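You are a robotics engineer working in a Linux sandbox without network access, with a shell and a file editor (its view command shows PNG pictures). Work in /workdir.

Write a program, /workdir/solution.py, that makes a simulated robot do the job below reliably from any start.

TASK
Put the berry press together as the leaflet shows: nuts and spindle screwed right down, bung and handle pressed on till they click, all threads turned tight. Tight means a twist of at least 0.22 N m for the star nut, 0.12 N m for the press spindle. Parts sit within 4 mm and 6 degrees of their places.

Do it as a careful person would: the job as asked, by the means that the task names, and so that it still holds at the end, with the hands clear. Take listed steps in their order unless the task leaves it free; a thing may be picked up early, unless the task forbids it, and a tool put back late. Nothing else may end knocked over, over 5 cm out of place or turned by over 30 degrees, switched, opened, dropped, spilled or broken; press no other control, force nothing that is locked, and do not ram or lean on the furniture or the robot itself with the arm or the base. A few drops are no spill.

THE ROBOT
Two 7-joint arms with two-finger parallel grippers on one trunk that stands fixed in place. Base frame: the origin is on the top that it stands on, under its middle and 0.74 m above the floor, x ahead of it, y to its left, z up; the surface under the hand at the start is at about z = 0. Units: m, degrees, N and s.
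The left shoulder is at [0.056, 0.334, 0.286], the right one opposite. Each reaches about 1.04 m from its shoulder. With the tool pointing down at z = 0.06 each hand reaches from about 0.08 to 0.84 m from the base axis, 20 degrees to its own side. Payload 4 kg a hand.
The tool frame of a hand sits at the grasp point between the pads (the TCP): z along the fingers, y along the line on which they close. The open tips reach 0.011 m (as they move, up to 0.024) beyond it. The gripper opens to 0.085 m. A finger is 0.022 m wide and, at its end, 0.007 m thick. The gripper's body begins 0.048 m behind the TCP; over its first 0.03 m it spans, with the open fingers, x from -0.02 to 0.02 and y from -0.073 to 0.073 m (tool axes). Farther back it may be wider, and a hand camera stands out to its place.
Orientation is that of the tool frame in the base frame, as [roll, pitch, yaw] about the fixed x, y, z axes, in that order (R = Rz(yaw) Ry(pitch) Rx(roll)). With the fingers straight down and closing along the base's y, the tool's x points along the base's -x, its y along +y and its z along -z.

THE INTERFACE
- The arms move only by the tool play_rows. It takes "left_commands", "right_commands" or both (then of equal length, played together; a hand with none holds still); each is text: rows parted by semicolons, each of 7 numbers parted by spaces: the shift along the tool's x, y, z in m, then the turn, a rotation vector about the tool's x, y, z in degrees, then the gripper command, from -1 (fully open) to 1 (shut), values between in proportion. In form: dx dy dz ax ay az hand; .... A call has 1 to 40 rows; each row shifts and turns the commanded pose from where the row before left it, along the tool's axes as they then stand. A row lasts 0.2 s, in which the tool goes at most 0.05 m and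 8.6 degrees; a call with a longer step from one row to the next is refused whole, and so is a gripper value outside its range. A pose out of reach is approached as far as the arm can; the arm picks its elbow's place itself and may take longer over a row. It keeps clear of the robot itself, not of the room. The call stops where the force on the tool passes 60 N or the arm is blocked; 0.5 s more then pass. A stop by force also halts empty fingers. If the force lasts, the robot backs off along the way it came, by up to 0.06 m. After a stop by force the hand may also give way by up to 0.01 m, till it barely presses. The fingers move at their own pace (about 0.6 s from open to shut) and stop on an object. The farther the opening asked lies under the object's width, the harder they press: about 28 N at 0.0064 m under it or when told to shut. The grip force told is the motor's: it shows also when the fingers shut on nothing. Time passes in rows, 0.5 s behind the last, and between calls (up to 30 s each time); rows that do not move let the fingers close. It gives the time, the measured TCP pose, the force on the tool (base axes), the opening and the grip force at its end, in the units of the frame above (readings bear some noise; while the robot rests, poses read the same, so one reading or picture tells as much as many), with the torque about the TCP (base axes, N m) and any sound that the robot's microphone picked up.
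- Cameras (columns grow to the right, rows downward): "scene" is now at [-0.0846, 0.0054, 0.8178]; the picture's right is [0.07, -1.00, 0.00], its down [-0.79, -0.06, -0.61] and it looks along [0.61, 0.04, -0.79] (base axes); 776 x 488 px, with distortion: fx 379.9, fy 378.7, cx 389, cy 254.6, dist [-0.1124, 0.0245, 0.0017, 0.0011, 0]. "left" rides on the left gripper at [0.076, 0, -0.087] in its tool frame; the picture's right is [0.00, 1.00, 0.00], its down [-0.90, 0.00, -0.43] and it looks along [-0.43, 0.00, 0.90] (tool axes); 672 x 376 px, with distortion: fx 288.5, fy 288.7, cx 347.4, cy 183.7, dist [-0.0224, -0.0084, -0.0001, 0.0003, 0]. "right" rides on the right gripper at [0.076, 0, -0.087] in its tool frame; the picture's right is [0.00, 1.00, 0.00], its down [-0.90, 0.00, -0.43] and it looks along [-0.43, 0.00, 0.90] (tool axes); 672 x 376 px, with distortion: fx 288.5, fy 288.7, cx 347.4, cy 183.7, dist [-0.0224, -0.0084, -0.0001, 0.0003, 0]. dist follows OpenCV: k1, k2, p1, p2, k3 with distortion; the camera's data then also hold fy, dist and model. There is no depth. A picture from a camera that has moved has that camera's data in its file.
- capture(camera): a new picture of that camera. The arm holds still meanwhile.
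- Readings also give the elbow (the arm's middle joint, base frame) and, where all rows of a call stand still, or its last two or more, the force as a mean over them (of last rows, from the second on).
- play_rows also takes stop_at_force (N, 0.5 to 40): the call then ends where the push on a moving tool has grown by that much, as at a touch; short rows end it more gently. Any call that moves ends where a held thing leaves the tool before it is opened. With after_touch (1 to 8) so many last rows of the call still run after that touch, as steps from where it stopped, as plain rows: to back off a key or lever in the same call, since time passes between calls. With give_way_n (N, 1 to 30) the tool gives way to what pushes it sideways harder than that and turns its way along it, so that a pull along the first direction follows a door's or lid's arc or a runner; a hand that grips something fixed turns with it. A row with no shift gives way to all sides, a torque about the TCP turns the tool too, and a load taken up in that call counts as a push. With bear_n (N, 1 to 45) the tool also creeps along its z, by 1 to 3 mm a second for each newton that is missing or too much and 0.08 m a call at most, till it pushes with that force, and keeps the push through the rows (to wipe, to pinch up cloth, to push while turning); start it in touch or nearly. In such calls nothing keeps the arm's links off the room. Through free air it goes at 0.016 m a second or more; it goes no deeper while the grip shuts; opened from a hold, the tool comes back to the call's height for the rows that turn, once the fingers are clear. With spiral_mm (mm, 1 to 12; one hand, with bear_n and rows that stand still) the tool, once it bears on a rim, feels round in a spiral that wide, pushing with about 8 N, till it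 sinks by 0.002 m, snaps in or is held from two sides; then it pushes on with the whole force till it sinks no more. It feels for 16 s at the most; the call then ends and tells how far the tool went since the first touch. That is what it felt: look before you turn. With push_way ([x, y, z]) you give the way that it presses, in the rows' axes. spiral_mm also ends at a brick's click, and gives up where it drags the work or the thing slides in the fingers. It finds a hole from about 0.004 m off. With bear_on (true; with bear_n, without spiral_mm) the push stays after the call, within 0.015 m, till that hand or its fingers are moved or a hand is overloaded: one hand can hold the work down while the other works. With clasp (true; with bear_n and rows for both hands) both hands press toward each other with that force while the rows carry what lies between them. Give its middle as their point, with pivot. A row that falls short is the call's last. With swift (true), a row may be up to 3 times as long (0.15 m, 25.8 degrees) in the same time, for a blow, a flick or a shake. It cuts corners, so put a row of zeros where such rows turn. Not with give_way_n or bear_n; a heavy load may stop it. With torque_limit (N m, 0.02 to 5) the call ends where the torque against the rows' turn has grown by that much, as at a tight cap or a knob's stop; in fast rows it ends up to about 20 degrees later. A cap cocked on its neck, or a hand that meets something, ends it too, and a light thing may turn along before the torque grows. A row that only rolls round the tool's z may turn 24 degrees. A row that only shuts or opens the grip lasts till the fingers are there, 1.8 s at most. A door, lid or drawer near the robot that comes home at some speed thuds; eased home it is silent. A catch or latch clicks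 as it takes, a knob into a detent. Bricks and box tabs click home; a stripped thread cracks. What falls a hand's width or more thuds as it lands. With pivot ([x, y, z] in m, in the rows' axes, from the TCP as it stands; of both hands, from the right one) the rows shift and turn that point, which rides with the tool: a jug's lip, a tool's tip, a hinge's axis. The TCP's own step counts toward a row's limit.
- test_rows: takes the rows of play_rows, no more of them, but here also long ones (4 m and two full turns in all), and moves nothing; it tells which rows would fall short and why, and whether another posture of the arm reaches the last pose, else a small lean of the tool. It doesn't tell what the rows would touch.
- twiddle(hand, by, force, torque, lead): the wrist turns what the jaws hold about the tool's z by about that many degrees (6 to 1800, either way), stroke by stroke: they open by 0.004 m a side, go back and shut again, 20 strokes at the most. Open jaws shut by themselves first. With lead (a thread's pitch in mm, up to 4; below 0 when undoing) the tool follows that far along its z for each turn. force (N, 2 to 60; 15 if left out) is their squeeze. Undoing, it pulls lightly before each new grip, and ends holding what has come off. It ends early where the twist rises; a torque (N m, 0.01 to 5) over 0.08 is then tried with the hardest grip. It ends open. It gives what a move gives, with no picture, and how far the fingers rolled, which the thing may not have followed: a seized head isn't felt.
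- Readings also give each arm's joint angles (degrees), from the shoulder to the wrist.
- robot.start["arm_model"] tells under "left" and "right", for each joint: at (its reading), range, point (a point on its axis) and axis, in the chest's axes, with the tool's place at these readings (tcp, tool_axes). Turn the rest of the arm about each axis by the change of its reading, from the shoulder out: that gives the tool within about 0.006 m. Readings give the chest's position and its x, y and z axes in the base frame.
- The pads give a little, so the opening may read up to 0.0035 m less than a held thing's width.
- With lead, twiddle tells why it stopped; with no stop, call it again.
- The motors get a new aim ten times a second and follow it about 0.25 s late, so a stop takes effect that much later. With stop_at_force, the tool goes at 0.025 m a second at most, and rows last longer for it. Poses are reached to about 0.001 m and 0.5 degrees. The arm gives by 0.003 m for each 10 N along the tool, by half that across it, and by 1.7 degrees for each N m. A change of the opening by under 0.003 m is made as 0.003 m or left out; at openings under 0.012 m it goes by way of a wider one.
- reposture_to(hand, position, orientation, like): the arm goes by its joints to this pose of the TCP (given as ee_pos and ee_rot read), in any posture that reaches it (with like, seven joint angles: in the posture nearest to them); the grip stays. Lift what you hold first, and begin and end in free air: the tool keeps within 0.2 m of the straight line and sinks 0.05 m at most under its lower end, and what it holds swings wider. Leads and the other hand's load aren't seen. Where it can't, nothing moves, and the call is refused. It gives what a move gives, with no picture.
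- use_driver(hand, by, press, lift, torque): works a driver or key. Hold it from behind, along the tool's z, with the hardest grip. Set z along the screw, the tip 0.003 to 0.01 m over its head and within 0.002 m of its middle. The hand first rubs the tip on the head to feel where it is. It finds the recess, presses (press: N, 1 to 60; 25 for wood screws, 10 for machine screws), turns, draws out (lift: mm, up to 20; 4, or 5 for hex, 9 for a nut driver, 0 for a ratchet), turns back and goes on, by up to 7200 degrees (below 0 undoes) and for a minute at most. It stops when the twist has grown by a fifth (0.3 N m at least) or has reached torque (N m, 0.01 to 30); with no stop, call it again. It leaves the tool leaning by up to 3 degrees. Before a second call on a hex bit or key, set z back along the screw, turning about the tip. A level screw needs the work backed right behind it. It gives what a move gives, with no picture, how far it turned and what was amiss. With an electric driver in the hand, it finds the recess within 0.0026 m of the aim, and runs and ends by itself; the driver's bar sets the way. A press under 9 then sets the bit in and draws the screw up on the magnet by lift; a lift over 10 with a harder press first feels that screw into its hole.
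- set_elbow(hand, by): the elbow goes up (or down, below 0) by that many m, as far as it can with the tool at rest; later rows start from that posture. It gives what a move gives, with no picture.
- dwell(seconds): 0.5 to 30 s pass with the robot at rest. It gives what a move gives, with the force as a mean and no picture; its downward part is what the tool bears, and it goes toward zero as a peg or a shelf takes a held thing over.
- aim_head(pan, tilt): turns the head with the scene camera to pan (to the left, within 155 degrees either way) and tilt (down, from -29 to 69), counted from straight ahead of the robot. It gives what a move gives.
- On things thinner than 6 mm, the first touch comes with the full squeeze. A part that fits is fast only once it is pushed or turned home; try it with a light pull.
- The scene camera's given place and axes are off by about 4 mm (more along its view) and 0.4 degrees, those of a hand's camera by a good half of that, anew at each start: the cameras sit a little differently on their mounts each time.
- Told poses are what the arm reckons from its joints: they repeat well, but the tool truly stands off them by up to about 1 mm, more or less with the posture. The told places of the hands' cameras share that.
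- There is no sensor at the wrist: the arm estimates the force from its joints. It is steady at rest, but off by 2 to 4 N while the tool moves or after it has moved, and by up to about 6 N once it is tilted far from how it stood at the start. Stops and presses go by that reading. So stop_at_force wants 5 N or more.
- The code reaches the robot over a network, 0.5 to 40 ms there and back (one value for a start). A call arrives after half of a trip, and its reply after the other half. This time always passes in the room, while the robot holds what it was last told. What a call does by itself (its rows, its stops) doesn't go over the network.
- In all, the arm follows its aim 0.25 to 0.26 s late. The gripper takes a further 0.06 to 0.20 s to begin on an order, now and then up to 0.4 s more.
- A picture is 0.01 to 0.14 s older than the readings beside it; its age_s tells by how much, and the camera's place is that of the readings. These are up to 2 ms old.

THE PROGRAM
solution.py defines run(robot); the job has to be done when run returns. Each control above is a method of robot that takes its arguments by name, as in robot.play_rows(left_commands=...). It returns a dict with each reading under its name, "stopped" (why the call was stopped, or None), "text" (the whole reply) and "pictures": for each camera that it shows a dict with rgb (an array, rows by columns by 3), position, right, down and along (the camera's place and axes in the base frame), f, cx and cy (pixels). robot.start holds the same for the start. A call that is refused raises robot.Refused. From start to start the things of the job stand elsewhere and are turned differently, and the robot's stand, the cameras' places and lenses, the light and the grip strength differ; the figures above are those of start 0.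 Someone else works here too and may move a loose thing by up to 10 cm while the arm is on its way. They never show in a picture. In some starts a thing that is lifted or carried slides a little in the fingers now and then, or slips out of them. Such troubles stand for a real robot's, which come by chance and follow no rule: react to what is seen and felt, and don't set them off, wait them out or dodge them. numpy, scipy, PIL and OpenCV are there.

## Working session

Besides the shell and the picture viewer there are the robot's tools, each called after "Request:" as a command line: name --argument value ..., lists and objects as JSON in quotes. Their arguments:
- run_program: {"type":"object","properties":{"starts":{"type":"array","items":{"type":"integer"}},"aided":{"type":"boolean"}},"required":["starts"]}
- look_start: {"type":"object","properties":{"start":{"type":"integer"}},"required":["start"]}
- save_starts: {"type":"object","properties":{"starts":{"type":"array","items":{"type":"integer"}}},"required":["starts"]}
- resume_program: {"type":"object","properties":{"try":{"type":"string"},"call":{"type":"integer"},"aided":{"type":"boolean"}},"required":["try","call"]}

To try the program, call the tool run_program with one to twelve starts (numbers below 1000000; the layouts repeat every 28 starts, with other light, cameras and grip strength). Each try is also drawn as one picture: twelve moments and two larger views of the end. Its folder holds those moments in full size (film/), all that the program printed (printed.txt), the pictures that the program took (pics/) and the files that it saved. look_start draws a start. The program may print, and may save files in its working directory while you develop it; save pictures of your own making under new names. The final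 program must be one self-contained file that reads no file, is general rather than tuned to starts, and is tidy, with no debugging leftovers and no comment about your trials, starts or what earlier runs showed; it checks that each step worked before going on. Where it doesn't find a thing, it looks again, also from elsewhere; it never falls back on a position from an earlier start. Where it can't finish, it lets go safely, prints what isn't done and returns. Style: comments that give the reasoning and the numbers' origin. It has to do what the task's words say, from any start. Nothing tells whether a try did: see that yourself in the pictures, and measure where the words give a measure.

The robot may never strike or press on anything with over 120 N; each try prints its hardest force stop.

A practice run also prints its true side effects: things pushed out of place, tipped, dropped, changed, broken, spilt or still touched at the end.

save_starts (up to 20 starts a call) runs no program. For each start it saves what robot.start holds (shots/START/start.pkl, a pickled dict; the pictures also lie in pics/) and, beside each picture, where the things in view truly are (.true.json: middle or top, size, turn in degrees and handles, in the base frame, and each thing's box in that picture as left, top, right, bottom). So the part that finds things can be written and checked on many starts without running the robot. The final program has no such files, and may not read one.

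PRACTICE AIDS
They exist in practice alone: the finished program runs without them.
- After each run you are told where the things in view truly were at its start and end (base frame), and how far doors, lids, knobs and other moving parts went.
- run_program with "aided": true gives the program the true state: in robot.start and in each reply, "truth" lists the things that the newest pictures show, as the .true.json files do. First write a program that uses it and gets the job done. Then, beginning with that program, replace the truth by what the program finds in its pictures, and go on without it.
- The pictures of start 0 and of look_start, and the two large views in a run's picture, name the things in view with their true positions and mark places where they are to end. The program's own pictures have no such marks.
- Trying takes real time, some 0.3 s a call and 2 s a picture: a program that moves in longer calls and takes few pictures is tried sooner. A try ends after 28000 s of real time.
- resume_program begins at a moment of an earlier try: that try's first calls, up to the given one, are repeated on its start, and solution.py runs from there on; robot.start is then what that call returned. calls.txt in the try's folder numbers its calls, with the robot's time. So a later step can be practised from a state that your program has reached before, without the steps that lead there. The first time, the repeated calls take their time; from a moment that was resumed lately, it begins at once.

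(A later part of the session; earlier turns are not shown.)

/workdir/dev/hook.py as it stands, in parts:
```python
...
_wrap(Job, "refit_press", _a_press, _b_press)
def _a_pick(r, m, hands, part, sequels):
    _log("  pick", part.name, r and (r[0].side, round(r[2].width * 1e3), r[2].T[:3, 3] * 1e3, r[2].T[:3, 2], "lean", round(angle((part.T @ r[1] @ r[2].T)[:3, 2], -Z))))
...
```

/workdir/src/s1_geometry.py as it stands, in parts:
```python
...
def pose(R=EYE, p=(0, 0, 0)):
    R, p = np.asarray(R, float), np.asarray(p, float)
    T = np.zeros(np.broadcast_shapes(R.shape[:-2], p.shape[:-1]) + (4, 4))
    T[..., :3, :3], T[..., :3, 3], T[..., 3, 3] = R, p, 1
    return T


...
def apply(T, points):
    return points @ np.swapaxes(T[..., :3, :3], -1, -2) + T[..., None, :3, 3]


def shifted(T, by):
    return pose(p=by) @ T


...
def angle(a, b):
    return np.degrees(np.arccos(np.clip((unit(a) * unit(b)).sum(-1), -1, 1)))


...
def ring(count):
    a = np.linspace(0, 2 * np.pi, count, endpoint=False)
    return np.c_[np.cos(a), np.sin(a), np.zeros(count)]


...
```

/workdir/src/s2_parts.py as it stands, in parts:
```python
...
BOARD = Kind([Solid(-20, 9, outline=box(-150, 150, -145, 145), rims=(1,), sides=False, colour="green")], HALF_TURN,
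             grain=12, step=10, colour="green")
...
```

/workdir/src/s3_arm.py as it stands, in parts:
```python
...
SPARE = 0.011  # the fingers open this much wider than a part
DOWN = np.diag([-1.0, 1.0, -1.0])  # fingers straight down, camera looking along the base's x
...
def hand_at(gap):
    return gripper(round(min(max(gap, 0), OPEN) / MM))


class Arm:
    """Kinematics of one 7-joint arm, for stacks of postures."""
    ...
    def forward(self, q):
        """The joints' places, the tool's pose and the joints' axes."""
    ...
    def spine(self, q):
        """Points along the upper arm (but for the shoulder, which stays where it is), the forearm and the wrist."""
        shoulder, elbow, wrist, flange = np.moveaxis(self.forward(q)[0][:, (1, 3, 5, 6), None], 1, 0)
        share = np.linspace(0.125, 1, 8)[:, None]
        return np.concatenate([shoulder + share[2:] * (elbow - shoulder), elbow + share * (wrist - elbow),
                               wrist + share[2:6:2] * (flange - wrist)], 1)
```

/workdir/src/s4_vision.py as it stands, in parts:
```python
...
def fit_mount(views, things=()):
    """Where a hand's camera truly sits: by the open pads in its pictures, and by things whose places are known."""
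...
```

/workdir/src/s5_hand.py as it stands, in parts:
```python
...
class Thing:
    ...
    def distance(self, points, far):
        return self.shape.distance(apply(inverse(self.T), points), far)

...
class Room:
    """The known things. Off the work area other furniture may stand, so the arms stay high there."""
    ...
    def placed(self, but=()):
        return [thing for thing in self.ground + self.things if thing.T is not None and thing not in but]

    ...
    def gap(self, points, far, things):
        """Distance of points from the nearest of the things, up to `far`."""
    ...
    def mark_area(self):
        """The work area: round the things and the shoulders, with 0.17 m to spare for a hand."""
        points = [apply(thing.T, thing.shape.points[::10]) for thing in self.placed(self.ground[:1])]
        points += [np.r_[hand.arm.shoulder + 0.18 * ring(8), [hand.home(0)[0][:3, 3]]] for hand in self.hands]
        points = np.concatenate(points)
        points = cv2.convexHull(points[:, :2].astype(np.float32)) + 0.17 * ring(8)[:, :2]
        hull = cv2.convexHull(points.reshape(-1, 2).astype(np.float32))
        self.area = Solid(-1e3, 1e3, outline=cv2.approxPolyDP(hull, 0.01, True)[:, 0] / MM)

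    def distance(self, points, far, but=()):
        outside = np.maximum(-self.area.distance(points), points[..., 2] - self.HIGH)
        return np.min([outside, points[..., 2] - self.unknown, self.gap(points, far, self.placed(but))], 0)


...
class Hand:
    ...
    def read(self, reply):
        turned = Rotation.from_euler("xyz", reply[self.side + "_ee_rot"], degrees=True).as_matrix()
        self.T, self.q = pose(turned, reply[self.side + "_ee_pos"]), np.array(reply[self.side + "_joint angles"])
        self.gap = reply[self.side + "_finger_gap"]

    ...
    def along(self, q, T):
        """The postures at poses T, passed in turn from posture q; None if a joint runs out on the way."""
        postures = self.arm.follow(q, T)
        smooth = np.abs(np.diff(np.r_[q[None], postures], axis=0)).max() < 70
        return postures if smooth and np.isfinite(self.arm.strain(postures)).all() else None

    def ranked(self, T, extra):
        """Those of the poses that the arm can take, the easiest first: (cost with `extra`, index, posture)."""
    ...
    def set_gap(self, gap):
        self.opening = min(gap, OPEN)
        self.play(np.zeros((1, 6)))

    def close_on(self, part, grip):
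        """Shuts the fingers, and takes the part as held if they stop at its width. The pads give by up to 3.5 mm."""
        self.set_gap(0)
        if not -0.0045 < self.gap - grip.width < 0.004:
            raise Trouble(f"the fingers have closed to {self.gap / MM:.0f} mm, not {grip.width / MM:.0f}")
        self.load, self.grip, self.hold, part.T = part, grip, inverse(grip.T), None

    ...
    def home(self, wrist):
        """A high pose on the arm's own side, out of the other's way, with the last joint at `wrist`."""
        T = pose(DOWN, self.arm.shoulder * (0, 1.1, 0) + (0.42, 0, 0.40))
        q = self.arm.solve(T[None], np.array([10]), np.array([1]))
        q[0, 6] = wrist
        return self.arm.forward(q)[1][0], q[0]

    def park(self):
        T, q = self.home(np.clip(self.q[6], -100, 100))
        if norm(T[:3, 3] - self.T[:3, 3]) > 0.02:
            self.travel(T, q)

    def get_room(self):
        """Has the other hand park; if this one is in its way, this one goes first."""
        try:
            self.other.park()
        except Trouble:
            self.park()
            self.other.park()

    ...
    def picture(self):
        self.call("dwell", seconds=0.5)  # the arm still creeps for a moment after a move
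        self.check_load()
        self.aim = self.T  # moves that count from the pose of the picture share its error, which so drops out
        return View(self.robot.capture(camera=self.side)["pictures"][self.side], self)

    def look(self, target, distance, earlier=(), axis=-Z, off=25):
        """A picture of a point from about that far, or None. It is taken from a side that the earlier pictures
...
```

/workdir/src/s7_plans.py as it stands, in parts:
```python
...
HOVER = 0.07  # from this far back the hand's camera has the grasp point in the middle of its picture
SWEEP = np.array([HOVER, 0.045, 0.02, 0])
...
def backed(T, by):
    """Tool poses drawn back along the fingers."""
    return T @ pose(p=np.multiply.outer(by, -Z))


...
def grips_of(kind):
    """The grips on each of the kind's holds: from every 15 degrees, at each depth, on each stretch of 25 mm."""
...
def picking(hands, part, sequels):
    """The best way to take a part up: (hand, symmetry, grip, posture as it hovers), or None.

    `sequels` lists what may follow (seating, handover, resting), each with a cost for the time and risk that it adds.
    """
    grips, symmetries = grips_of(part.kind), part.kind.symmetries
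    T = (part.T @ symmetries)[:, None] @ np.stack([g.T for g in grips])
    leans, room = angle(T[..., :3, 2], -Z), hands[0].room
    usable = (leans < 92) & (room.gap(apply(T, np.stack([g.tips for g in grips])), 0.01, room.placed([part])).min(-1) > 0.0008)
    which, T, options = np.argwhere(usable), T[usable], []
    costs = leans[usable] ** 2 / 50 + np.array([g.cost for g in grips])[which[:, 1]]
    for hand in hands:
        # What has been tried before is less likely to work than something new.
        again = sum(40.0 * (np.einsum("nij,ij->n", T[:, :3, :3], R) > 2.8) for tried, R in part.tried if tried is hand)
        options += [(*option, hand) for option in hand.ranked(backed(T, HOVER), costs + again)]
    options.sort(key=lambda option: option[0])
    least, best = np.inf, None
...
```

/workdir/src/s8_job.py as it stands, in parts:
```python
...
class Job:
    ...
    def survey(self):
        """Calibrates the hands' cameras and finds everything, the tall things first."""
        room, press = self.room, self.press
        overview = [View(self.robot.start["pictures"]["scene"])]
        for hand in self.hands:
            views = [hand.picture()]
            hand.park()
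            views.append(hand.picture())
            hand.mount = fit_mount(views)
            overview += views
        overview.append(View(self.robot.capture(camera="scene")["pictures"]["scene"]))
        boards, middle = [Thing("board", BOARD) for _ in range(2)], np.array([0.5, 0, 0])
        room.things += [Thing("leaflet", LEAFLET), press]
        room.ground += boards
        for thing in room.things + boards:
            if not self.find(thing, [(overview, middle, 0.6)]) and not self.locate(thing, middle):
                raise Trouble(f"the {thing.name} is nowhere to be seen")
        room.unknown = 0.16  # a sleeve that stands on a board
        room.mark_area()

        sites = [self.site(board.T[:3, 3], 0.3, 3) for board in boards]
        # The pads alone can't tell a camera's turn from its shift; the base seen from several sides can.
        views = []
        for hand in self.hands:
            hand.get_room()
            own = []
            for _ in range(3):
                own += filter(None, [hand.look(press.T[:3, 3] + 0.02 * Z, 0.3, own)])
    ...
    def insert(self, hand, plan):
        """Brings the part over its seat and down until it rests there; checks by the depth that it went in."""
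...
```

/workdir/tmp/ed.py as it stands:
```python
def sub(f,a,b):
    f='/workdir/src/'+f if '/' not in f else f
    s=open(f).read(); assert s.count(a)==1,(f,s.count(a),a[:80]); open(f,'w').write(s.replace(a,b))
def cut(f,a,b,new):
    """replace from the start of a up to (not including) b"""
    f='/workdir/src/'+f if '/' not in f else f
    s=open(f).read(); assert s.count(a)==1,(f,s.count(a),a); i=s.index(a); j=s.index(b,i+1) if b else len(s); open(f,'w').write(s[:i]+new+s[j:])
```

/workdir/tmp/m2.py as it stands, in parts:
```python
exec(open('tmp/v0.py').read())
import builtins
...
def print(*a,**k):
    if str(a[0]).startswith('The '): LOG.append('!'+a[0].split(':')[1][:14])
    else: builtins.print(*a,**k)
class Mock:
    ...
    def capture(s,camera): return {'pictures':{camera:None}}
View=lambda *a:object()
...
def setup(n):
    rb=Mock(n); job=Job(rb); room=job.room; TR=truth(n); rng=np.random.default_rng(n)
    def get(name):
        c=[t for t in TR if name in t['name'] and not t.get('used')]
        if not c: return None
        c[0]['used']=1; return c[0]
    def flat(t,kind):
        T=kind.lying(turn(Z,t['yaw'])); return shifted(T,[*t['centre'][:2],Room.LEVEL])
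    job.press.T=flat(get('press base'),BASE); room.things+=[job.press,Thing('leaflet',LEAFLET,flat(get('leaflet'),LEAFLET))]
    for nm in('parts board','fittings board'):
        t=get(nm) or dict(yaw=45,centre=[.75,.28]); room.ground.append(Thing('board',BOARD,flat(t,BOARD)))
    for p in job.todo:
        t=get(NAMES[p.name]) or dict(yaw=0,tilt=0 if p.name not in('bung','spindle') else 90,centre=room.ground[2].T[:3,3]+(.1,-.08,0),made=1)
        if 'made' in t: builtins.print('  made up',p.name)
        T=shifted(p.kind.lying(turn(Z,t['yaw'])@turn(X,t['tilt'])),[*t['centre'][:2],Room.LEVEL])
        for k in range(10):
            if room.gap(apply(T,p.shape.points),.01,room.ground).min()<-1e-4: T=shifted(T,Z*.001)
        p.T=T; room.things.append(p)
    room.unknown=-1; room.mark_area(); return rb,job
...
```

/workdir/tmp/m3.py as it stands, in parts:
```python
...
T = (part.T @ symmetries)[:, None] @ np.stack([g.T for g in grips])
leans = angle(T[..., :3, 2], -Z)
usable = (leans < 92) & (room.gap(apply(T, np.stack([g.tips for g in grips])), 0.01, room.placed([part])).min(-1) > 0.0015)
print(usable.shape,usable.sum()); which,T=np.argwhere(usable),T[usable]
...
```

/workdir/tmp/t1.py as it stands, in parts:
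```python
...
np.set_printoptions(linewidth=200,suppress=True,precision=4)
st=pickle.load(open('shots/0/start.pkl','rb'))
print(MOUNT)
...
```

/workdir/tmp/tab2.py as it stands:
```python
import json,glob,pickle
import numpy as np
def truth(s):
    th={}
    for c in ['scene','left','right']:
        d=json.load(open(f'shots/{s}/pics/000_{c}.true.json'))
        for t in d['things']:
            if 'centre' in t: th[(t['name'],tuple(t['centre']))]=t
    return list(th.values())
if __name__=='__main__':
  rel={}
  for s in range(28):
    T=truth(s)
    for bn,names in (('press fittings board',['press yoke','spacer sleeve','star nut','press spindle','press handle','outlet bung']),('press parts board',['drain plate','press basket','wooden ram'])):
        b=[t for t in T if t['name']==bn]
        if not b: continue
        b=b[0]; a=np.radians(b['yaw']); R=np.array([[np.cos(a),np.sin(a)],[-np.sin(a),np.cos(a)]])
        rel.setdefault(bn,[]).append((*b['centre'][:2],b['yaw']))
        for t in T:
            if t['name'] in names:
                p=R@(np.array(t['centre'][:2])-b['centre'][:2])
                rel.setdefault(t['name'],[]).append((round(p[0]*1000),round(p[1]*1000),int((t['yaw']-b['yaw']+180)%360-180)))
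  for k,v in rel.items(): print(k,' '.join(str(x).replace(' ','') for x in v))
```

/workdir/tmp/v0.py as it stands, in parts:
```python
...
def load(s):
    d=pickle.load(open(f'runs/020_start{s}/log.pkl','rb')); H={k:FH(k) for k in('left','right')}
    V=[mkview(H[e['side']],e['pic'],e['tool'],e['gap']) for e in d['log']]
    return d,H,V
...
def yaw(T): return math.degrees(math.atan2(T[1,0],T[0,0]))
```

View /workdir/tmp/a.png

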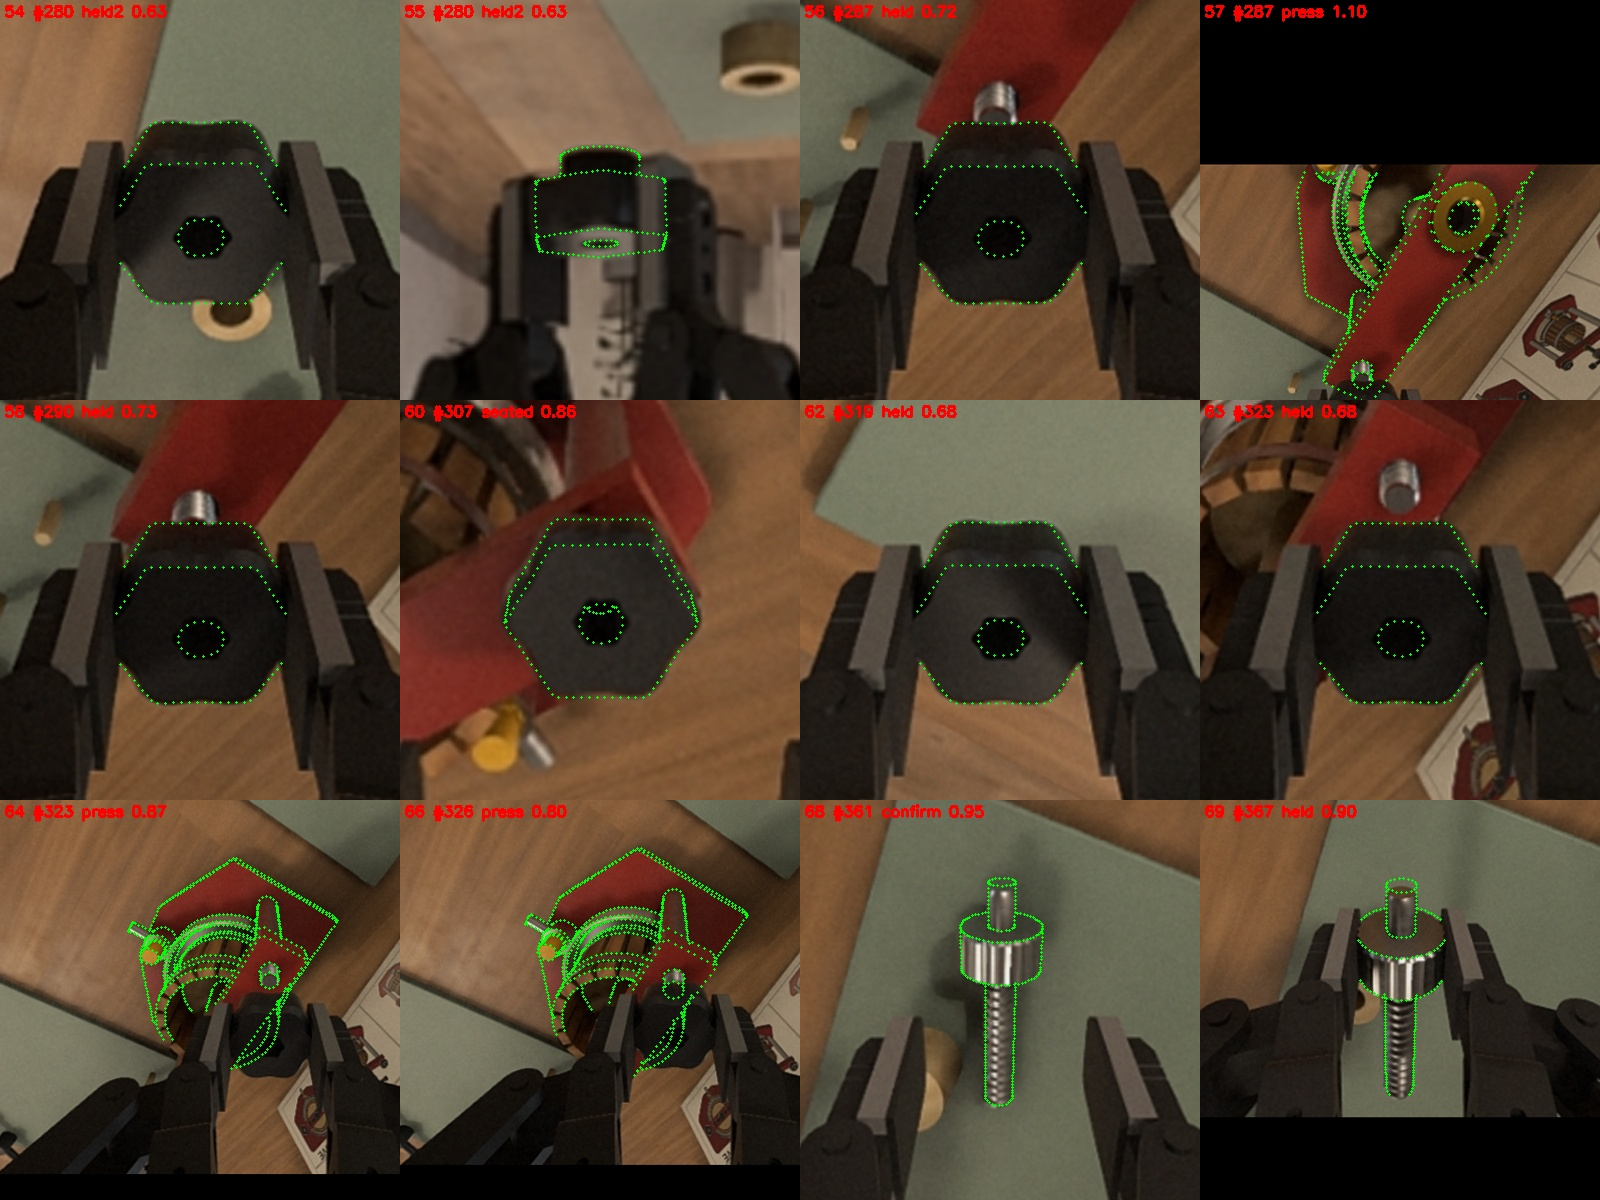

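```bash
cd /workdir && python - <<'E'
import sys; sys.path.insert(0,'/workdir/tmp')
from ed import *
sub('s5_hand.py','''The pads give by up to 3.5 mm."""
        self.set_gap(0)
        if not -0.0045 <''','''Corners sink up to 5 mm into the pads."""
        self.set_gap(0)
        if not -0.006 <''')
sub('s5_hand.py','''self.arm.shoulder * (0, 1.1, 0) + (0.42, 0, 0.40))''','''(0.33, 0.5 * self.arm.outward, Room.HIGH + 0.04))''')
sub('s5_hand.py','''        points += [np.r_[hand.arm.shoulder + 0.18 * ring(8), [hand.home(0)[0][:3, 3]]] for hand in self.hands]
        points = np.concatenate(points)
''','''        points = np.concatenate(points + [hand.arm.shoulder + 0.18 * ring(8) for hand in self.hands])
''')
sub('s8_job.py','''        overview = [View(self.robot.start["pictures"]["scene"])]
        for hand in self.hands:
            views = [hand.picture()]
            hand.park()
            views.append(hand.picture())
            hand.mount = fit_mount(views)
            overview += views
        overview.append(View(self.robot.capture(camera="scene")["pictures"]["scene"]))
        boards, middle = [Thing("board", BOARD) for _ in range(2)], np.array([0.5, 0, 0])
''','''        boards, middle = [Thing("board", BOARD) for _ in range(2)], np.array([0.5, 0, 0])
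        overview = [hand.picture() for hand in self.hands]
        for hand, first in zip(self.hands, overview[:]):
            hand.get_room()
            overview.append(hand.look(middle + 0.1 * hand.arm.outward * Y, 0.5) or hand.picture())
            hand.mount = fit_mount([first, overview[-1]])
        self.hands[0].get_room()
        overview += [View(reply["pictures"]["scene"]) for reply in (self.robot.start, self.robot.capture(camera="scene"))]
''')
sub('/workdir/dev/hook.py','def _a_pick(r, m, hands, part, sequels):','def _a_pick(r, m, hands, part, *a):')
E
export OMP_NUM_THREADS=1 OPENBLAS_NUM_THREADS=1
sed -i "s/^    for p in job.todo:\$/    for p in job.todo:/; s/turn(Z,t\['yaw'\])@turn(X,t\['tilt'\])/turn(Z,t['yaw']+90*(p.name in('bung','spindle')))@turn(X,t['tilt'])/" tmp/m2.py
(python tmp/m2.py 4 5 10 > tmp/o1.txt 2>&1 &) ; python tmp/m2.py 14 18 19; cat tmp/o1.txt; python - <<'E'
import sys; sys.path.insert(0,'/workdir/tmp')
from tab2 import truth
for s in (14,18,19):
    print(s,[(t['name'][-6:],[round(x*1000) for x in t['centre']],t.get('yaw'),t.get('tilt')) for t in truth(s) if any(k in t['name'] for k in('bung','nut','handle','fittings'))])
E
```

```text
   LIMIT right [-58.35   9.66 -36.3   49.78   6.76 122.21  99.12]
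   LIMIT left [-58.36   9.67 -36.31  49.74   6.74 122.27  99.15]
   LIMIT right [-58.35   9.66 -36.3   49.78   6.76 122.21  99.12]
   LIMIT left [-58.36   9.66 -36.31  49.74   6.74 122.27  72.06]
   LIMIT right [-58.36   9.66 -36.29  49.78   6.74 122.22 -17.58]
   LIMIT left [-58.35   9.66 -36.31  49.74   6.75 122.27  33.49]
   LIMIT right [-58.39   9.65 -36.32  49.79   6.74 122.2  -90.96]
   LIMIT left [-58.33   9.67 -36.29  49.73   6.76 122.28 -13.55]
   LIMIT right [ -58.39    9.65  -36.32   49.79    6.74  122.2  -100.87]
14 sim 1153 cpu 87 bun:! no hand can g,FAILED dra:r22@0,c29 bas:l10@0,c20 ram:l24@0,c33 sle:l19@0,c69 sle:l19@15,c86 yok:l30@0,c30 sta:l32@15,PUT,r32@0,c48 sta:l36@15,PUT,l36@15,PUT,r32@15,PUT,r36@15,PUT,! no grip on it,r32@15,PUT(23s) spi:l12@8,r29@46,c57(17s) han:l24@30,PUT,r24@0,c86
   LIMIT right [-58.55   9.6  -36.43  49.9    6.74 122.15  99.15]
   LIMIT left [ -58.55    9.6   -36.42   49.89    6.72  122.17 -100.83]
   LIMIT right [-58.55   9.6  -36.43  49.9    6.74 122.15  99.15]
   LIMIT left [-58.55   9.61 -36.42  49.88   6.72 122.18 -47.13]
18 sim 954 cpu 52 bun:! no hand can g,FAILED dra:r22@0,c29 bas:l10@0,c21 ram:l24@0,c35 sle:l19@0,c66 sle:l19@15,c83 yok:l30@0,c20 sta:l32@15,PUT,l36@0,c35 sta:l36@15,PUT,l36@0,c33 spi:l12@8,r29@22,c37 han:l16@25,PUT,l24@0,c56
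   LIMIT left [-58.33   9.65 -36.25  49.8    6.71 122.23  99.16]
   LIMIT right [-58.43   9.64 -36.33  49.82   6.73 122.2   99.16]
   LIMIT left [-58.33   9.65 -36.25  49.8    6.71 122.23  99.16]
   LIMIT right [-58.43   9.64 -36.33  49.82   6.73 122.2   99.16]
19 sim 952 cpu 38 bun:l12@16,r16@50,c35 dra:r22@0,c39 bas:l10@0,c23 ram:l24@0,c35 sle:l19@15,c91 sle:l19@0,c65 yok:l30@0,c46 sta:l36@0,c48 sta:l36@15,PUT,l36@0,c61 spi:l12@10,r29@9,c63 han:! no hand can g,FAILED
   LIMIT left [-58.39   9.66 -36.23  49.75   6.72 122.26  99.16]
   LIMIT right [-58.43   9.62 -36.34  49.81   6.72 122.24  99.17]
   LIMIT left [-58.39   9.66 -36.23  49.76   6.72 122.26  95.54]
   LIMIT right [-58.43   9.62 -36.34  49.81   6.72 122.24  86.58]
   LIMIT left [ -58.37    9.66  -36.23   49.75    6.74  122.26 -100.85]
4 sim 970 cpu 60 bun:l12@21,r16@25,c43 dra:l22@0,c24 bas:l10@15,c44 ram:l24@0,c30 sle:l19@15,c91 sle:l19@0,c61 yok:l30@0,c41 sta:l32@0,c33 sta:l32@0,c62 spi:l12@2,r29@52,c27 han:l24@15,PUT,l24@0,c65
   LIMIT left [ -58.33    9.67  -36.29   49.75    6.74  122.24 -100.87]
   LIMIT right [-58.29   9.68 -36.21  49.73   6.75 122.26  99.15]
   LIMIT left [-58.3    9.67 -36.27  49.74   6.74 122.25 -13.52]
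   LIMIT right [-58.29   9.68 -36.22  49.73   6.75 122.26  76.81]
   LIMIT left [-58.3    9.67 -36.27  49.74   6.75 122.25  99.13]
5 sim 1046 cpu 73 bun:l12@21,r16@37,c38(13s) dra:r22@0,c42 bas:l10@0,c20 ram:l24@0,c34 sle:l19@15,c86 sle:l19@0,c61 yok:l30@0,c26 sta:l32@0,c41 sta:l32@15,PUT,l32@0,c63 spi:l12@8,PUT,l29@8,r29@35,c57(32s) han:l24@30,PUT,l24@0,c71
14 [('ar nut', [727, 156, 20], 43.0, 0), ('ar nut', [782, 207, 20], 43.0, 0), ('handle', [837, 410, 21], -118.0, 0), ('t bung', [917, 236, 9], -32.0, 93)]
18 [('ar nut', [749, 125, 20], 45.0, 0), ('ar nut', [808, 215, 20], -161.0, 0), ('handle', [894, 346, 21], -76.0, 0), ('t bung', [858, 189, 18], 29.0, 93), (' board', [756, 274, 20], 45.0, 0)]
19 [('ar nut', [716, 162, 20], -92.0, 0), ('ar nut', [785, 194, 20], 43.0, 0), ('handle', [937, 381, 12], -75.0, 180), ('t bung', [814, 262, 18], -70.0, 93)]
```

```bash
cd /workdir && python - <<'E'
import sys; sys.path.insert(0,'/workdir/tmp')
from ed import *
cut('s5_hand.py','        T = pose(DOWN, (0.33','        return self.arm.forward(q)[1][0], q[0]','        q = np.array([[-35, 10, -5, 55, 0, 95, wrist]])\n')
sub('/workdir/tmp/m3.py','> 0.0015)','> 0.0008)')
exec(open('tmp/v0.py').read())
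st=pickle.load(open('shots/0/start.pkl','rb'))
for k in('left','right'):
    a=Arm(st,k); P,T,_=a.forward(np.array([[-35, 10, -5, 55, 0, 95, 0]])); print(P[0,1::2],T[0,:3,3],T[0,:3,2],a.upper,a.fore,a.hand)
E
export OMP_NUM_THREADS=1 OPENBLAS_NUM_THREADS=1; python tmp/m3.py 14 0 | cut -c1-200 > tmp/o1.txt &  python tmp/m3.py 18 0| cut -c1-200; python tmp/m3.py 19 10| cut -c1-200; wait; cat tmp/o1.txt
```

```text
[[0.06 0.33 0.29]
 [0.12 0.38 0.7 ]
 [0.36 0.51 0.83]] [0.46 0.56 0.54] [ 0.3   0.16 -0.94] 0.42080578512328876 0.31438976597781565 0.30950030010638474
[[ 0.06 -0.33  0.29]
 [ 0.12 -0.38  0.7 ]
 [ 0.36 -0.51  0.83]] [ 0.46 -0.56  0.54] [ 0.3  -0.16 -0.94] 0.42077389947719374 0.3143537311219058 0.3095005078792441
  NOWAY ['<module>', 'park'] [ 17.  26. -24.  83.  11.  74. 138.] [-35.  10.  -5.  55.   0.  95. 100.] [ 0.46 -0.56  0.54] [ 0.3  -0.16 -0.94] [30.] [-4.18]
  NOWAY ['<module>', 'park'] [ 16.  25. -26.  81.  11.  77. 138.] [-35.  10.  -5.  55.   0.  95. 100.] [ 0.46 -0.56  0.54] [ 0.3  -0.16 -0.94] [30.] [-4.28]
  NOWAY ['<module>', 'park'] [-26.  25. -36.  92.  16.  68. 166.] [-35.  10.  -5.  55.   0.  95. 100.] [ 0.46 -0.56  0.54] [ 0.3  -0.16 -0.94] [20.12] [-4.33]Traceback (most recent call last):
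  File "/workdir/tmp/m3.py", line 3, in <module>
    for h in job.hands: h.park()
                        ~~~~~~^^
  File "<string>", line 1016, in park
  File "<string>", line 51, in travel
  File "<string>", line 1002, in travel
x.Trouble: the right arm finds no free way
Traceback (most recent call last):
  File "/workdir/tmp/m3.py", line 3, in <module>
    for h in job.hands: h.park()
                        ~~~~~~^^
  File "<string>", line 1016, in park
  File "<string>", line 51, in travel
  File "<string>", line 1002, in travel
x.Trouble: the right arm finds no free way
Traceback (most recent call last):
  File "/workdir/tmp/m3.py", line 3, in <module>
    for h in job.hands: h.park()
                        ~~~~~~^^
  File "<string>", line 1016, in park
  File "<string>", line 51, in travel
  File "<string>", line 1002, in travel
x.Trouble: the right arm finds no free way
```

```bash
cd /workdir && python - <<'E'
import sys; sys.path.insert(0,'/workdir/tmp')
from ed import *
sub('s5_hand.py','[[-35, 10, -5, 55, 0, 95, wrist]]','[[-22, 8, 0, 50, 0, 97, wrist]]')
sub('s5_hand.py','''[hand.arm.shoulder + 0.18 * ring(8) for hand in self.hands]''','''[hand.arm.shoulder + ahead * X + 0.18 * ring(8) for hand in self.hands for ahead in (0, 0)]''')
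sub('s5_hand.py','''[hand.arm.shoulder + ahead * X + 0.18 * ring(8) for hand in self.hands for ahead in (0, 0)]''','''[hand.arm.shoulder + np.r_[0.18 * ring(8), [0.4 * X]] for hand in self.hands]''')
E
export OMP_NUM_THREADS=1 OPENBLAS_NUM_THREADS=1; python tmp/m3.py 14 0 2>&1| cut -c1-200 > tmp/o1.txt &  python tmp/m3.py 18 0 2>&1| cut -c1-200; python tmp/m3.py 19 10 2>&1| cut -c1-200; wait; cat tmp/o1.txt
```

```text
bung [0.84 0.18 0.02] 92.99999999999999
(36, 455) 802
left 184
   ('blocked', 12) 22 [(34, 16), (44, 27), (79, 16), (85, 27), (103, 58), (105, 57), (116, 58), (121, 58)]
   ('blocked', 16) 14 [(45, 27), (66, 42), (68, 43), (85, 46), (86, 27), (101, 42), (103, 58), (105, 59)]
   ('blocked', 36) 136 [(58, 35), (58, 35), (59, 35), (59, 35), (61, 40), (61, 40), (61, 40), (61, 40)]
   ('along', 16) 2 [(60, 16), (104, 16)]
   ('along', 36) 10 [(76, 30), (80, 30), (80, 30), (85, 30), (85, 30), (104, 30), (107, 30), (107, 30)]
right 28
   ('along', 16) 8 [(80, 43), (82, 46), (82, 42), (87, 50), (108, 42), (140, 43), (156, 50), (179, 46)]
   ('blocked', 12) 10 [(132, 58), (143, 57), (156, 58), (166, 58), (169, 57), (188, 58), (221, 72), (263, 72)]
   ('blocked', 16) 6 [(152, 57), (167, 59), (176, 58), (178, 57), (183, 59), (196, 58)]
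   ('along', 12) 4 [(314, 87), (316, 87), (317, 87), (362, 87)]
handle [0.94 0.38 0.02] 180.0
(2, 4195) 216
left 0
right 0
bung [0.9  0.25 0.02] 93.0
(36, 455) 1492
left 101
   ('blocked', 12) 20 [(45, 27), (90, 27), (104, 58), (108, 57), (119, 58), (122, 57), (127, 58), (149, 58)]
   ('blocked', 16) 58 [(49, 29), (49, 29), (49, 29), (49, 29), (58, 33), (58, 33), (58, 33), (67, 43)]
   ('along', 16) 21 [(63, 27), (66, 27), (67, 27), (69, 27), (73, 27), (76, 46), (85, 41), (92, 46)]
   ('along', 12) 2 [(308, 87), (355, 87)]
right 88
   ('along', 36) 88 [(157, 70), (157, 70), (158, 70), (165, 70), (165, 70), (167, 70), (167, 70), (168, 65)]
```

```bash
cd /workdir && cat > tmp/m5.py <<'E'
__name__='x'; exec(open('tmp/m2.py').read())
n,k=map(int,sys.argv[1:3]); rb,job=setup(n)
for h in job.hands: h.park()
part=job.todo[k]; room=job.room
for p in job.todo[:k]: p.T=None
print(part.name,part.middle(),part.T[:3,2],[(b.T[:2,3],round(yaw(b.T))) for b in room.ground[1:]])
grips, symmetries = grips_of(part.kind), part.kind.symmetries
T = (part.T @ symmetries)[:, None] @ np.stack([g.T for g in grips])
leans = angle(T[..., :3, 2], -Z)
usable = (leans < 92) & (room.gap(apply(T, np.stack([g.tips for g in grips])), 0.01, room.placed([part])).min(-1) > -0.003)
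which,T=np.argwhere(usable),T[usable]; hand=job.hands[0]; out=[]
for c,i,q in hand.ranked(backed(T,HOVER),leans[usable]**2/50)[:600]:
    g=grips[which[i,1]]; path=np.r_[backed(T[i], SWEEP), shifted(T[i], np.outer((0.03, 0.06), Z))]; P=hand.along(q,path)
    if P is None: continue
    f,b=hand_at(g.width+SPARE); r={}
    for th in room.placed([part]):
        for nm,pts in(('f',f.points),('b',b.points)):
            d=th.distance(apply(path,pts),.03).min()-(.004 if nm=='b' else 0)
            if d<.004: r[th.name+nm]=round(d*1e3,1)
    out.append((min(r.values(),default=9),round(c),round(g.width*1e3),round(leans[usable][i]),T[i][:3,1].round(2),r))
for o in sorted(out,key=lambda o:-o[0])[:8]: print(o)
E
export OMP_NUM_THREADS=1 OPENBLAS_NUM_THREADS=1; python tmp/m5.py 14 0 2>&1| cut -c1-200 > tmp/o1.txt &  python tmp/m5.py 18 0 2>&1| cut -c1-200; python tmp/m5.py 19 10 2>&1| cut -c1-200; wait; cat tmp/o1.txt
python - <<'E'
import cv2,numpy as np
ims=[cv2.resize(cv2.imread(f'/workdir/shots/{s}/pics/000_scene.png')[60:260,150:450],None,fx=2,fy=2,interpolation=cv2.INTER_CUBIC) for s in(14,18,19)]
cv2.imwrite('/workdir/tmp/a.png',np.hstack(ims))
E
```

```text
bung [0.86 0.19 0.02] [ 0.87  0.48 -0.05] [(array([ 0.34, -0.16]), 50), (array([0.76, 0.27]), 45)]
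(9, 45, 16, 27, array([ 0.48, -0.87,  0.  ]), {})
(9, 86, 16, 27, array([-0.48,  0.87, -0.  ]), {})
(np.float64(3.5), 59, 36, 35, array([ 0.87,  0.48, -0.05]), {'boardf': np.float64(3.5)})
(np.float64(3.5), 59, 36, 35, array([ 0.87,  0.48, -0.05]), {'boardf': np.float64(3.5)})
(np.float64(3.5), 89, 36, 35, array([-0.87, -0.48,  0.05]), {'boardf': np.float64(3.5)})
(np.float64(3.5), 89, 36, 35, array([-0.87, -0.48,  0.05]), {'boardf': np.float64(3.5)})
(np.float64(3.3), 58, 36, 35, array([ 0.87,  0.48, -0.05]), {'boardf': np.float64(3.3)})
(np.float64(3.3), 58, 36, 35, array([ 0.87,  0.48, -0.05]), {'boardf': np.float64(3.3)})
handle [0.94 0.38 0.01] [-0. -0. -1.] [(array([ 0.33, -0.14]), 45), (array([0.75, 0.28]), 45)]
bung [0.92 0.24 0.02] [ 0.85 -0.53 -0.05] [(array([ 0.34, -0.16]), 52), (array([0.75, 0.28]), 45)]
(9, 49, 16, 29, array([-0.53, -0.83, -0.17]), {})
(9, 49, 16, 29, array([-0.53, -0.83, -0.17]), {})
(9, 49, 16, 29, array([-0.53, -0.83, -0.17]), {})
(9, 58, 16, 33, array([-0.51, -0.79, -0.34]), {})
(9, 67, 16, 42, array([-0.53, -0.85,  0.  ]), {})
(9, 67, 16, 42, array([-0.53, -0.85,  0.  ]), {})
(9, 67, 16, 42, array([-0.53, -0.85,  0.  ]), {})
(9, 102, 16, 43, array([-0.53, -0.83, -0.17]), {})
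```

View /workdir/tmp/a.png

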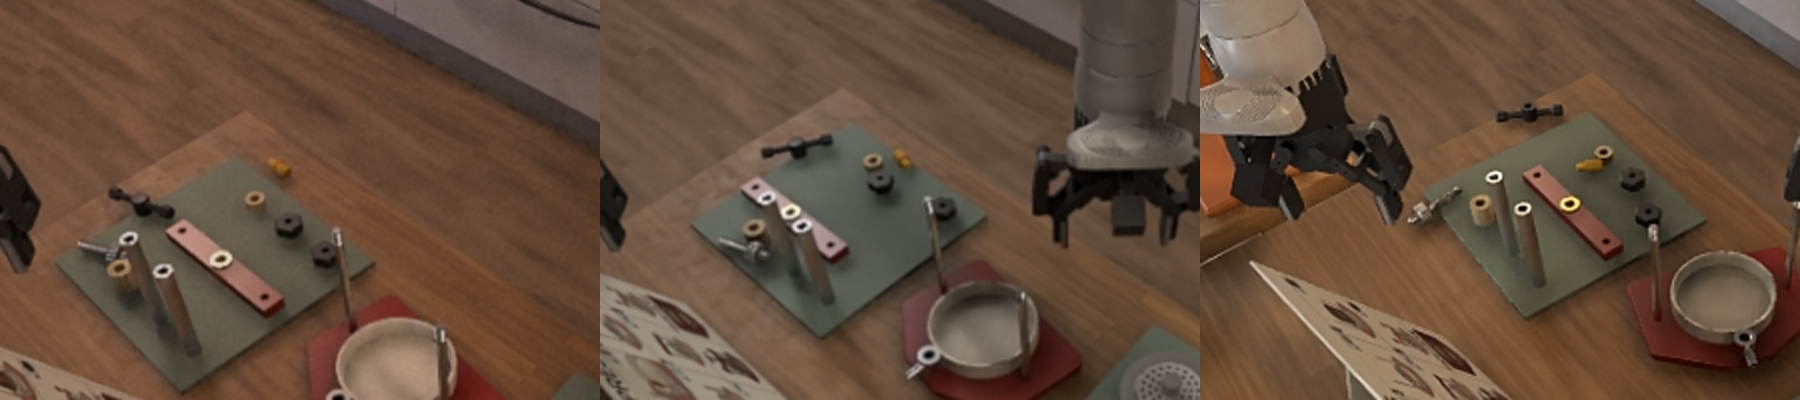

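```bash
cd /workdir && python - <<'E'
import sys; sys.path.insert(0,'/workdir/tmp')
from ed import *
sub('/workdir/tmp/m5.py',"    out.append(","""        d=th.distance(hand.arm.spine(P),.2).min()-.075
        if d<.004: r[th.name+'S']=round(d*1e3,1)
    pts=hand.arm.spine(P); d=np.maximum(-room.area.distance(pts),pts[...,2]-room.HIGH).min()-.075
    if d<.004: r['area']=round(d*1e3,1)
    r={k:float(v) for k,v in r.items()}
    out.append(""")
sub('/workdir/tmp/m5.py',"T[i][:3,1].round(2),r))","T[i][:3,1].round(2),r,P[3].round(0)))")
E
export OMP_NUM_THREADS=1 OPENBLAS_NUM_THREADS=1; python tmp/m5.py 14 0 2>&1| cut -c1-200 > tmp/o1.txt &  python tmp/m5.py 18 0 2>&1| cut -c1-200; wait; cat tmp/o1.txt
```

```text
bung [0.86 0.19 0.02] [ 0.87  0.48 -0.05] [(array([ 0.34, -0.16]), 50), (array([0.76, 0.27]), 45)]
(0.4, 46, 16, 29, array([ 0.49, -0.86,  0.17]), {'boardf': 0.9, 'leafletS': 0.4, 'star nutb': 1.1}, array([ 11.,  68.,  -8.,  48.,  28.,  41., -62.]))
(0.4, 87, 16, 29, array([-0.49,  0.86, -0.17]), {'boardf': 0.9, 'leafletS': 0.4, 'star nutb': 1.1}, array([ 11.,  68.,  -8.,  48.,  28.,  41., 118.]))
(-0.9, 47, 12, 29, array([ 0.49, -0.86,  0.17]), {'boardf': -0.9, 'star nutf': 1.9, 'star nutb': 2.7}, array([ 13.,  65.,  -8.,  55.,  31.,  38., -68.]))
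(-0.9, 86, 12, 29, array([-0.49,  0.86, -0.17]), {'boardf': -0.9, 'star nutf': 1.9, 'star nutb': 2.7}, array([ 13.,  65.,  -8.,  55.,  31.,  38., 112.]))
(-1.5, 67, 12, 42, array([ 0.48, -0.87,  0.  ]), {'boardf': -1.5, 'star nutb': 3.2}, array([ 20.,  68.,  -7.,  58.,  63.,  43., -95.]))
(-1.5, 100, 12, 42, array([-0.48,  0.87, -0.  ]), {'boardf': -1.5, 'star nutb': 3.2}, array([20., 68., -7., 58., 63., 43., 85.]))
(-1.8, 66, 16, 42, array([ 0.48, -0.87,  0.  ]), {'boardf': 3.8, 'leafletS': -1.8, 'star nutb': -0.7}, array([ 19.,  70.,  -7.,  52.,  60.,  44., -88.]))
(-1.8, 101, 16, 42, array([-0.48,  0.87, -0.  ]), {'boardf': 3.8, 'leafletS': -1.8, 'star nutb': -0.7}, array([19., 70., -7., 52., 60., 44., 92.]))
bung [0.92 0.24 0.02] [ 0.85 -0.53 -0.05] [(array([ 0.34, -0.16]), 52), (array([0.75, 0.28]), 45)]
(-23.0, 126, 16, 59, array([0.51, 0.79, 0.34]), {'tableb': -13.7, 'boardb': -17.4, 'leafletS': -23.0, 'sleeveS': -19.0, 'yokeb': -3.1}, array([  -3.,   71.,   -7.,   69., -134.,   21.,   -4.]))
(-25.9, 142, 16, 55, array([-0.43, -0.63, -0.64]), {'tablef': -0.2, 'tableb': 3.6, 'boardf': 2.1, 'boardb': -5.4, 'leafletS': -25.9, 'star nutb': 0.9}, array([ -2.,  72., -27.,  67., 127.,  27., -61.]
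(-26.4, 100, 16, 54, array([0.37, 0.52, 0.76]), {'tablef': -2.6, 'tableb': 1.2, 'boardf': 2.1, 'boardb': -7.8, 'baseS': -4.9, 'leafletS': -26.4}, array([ 16.,  74.,  -7.,  54.,  87.,  36., 143.]))
(-26.4, 117, 16, 54, array([-0.37, -0.52, -0.76]), {'tablef': -2.6, 'tableb': 1.2, 'boardf': 2.1, 'boardb': -7.8, 'baseS': -5.0, 'leafletS': -26.4}, array([ 16.,  74.,  -7.,  54.,  87.,  36., -37.]))
(-26.5, 129, 16, 50, array([0.48, 0.72, 0.5 ]), {'tablef': 3.2, 'boardb': 3.4, 'leafletS': -26.5}, array([ -4.,  71., -28.,  64., 107.,  18., 133.]))
(-26.5, 144, 16, 50, array([-0.48, -0.72, -0.5 ]), {'tablef': 3.2, 'boardb': 3.4, 'leafletS': -26.5}, array([ -4.,  71., -28.,  64., 107.,  18., -47.]))
(-26.8, 130, 16, 50, array([0.48, 0.72, 0.5 ]), {'tablef': -1.3, 'boardb': -1.2, 'leafletS': -26.8}, array([ -4.,  72., -28.,  62., 105.,  18., 135.]))
(-26.8, 145, 16, 50, array([-0.48, -0.72, -0.5 ]), {'tablef': -1.3, 'boardb': -1.2, 'leafletS': -26.8}, array([ -4.,  72., -28.,  62., 106.,  18., -45.]))
```

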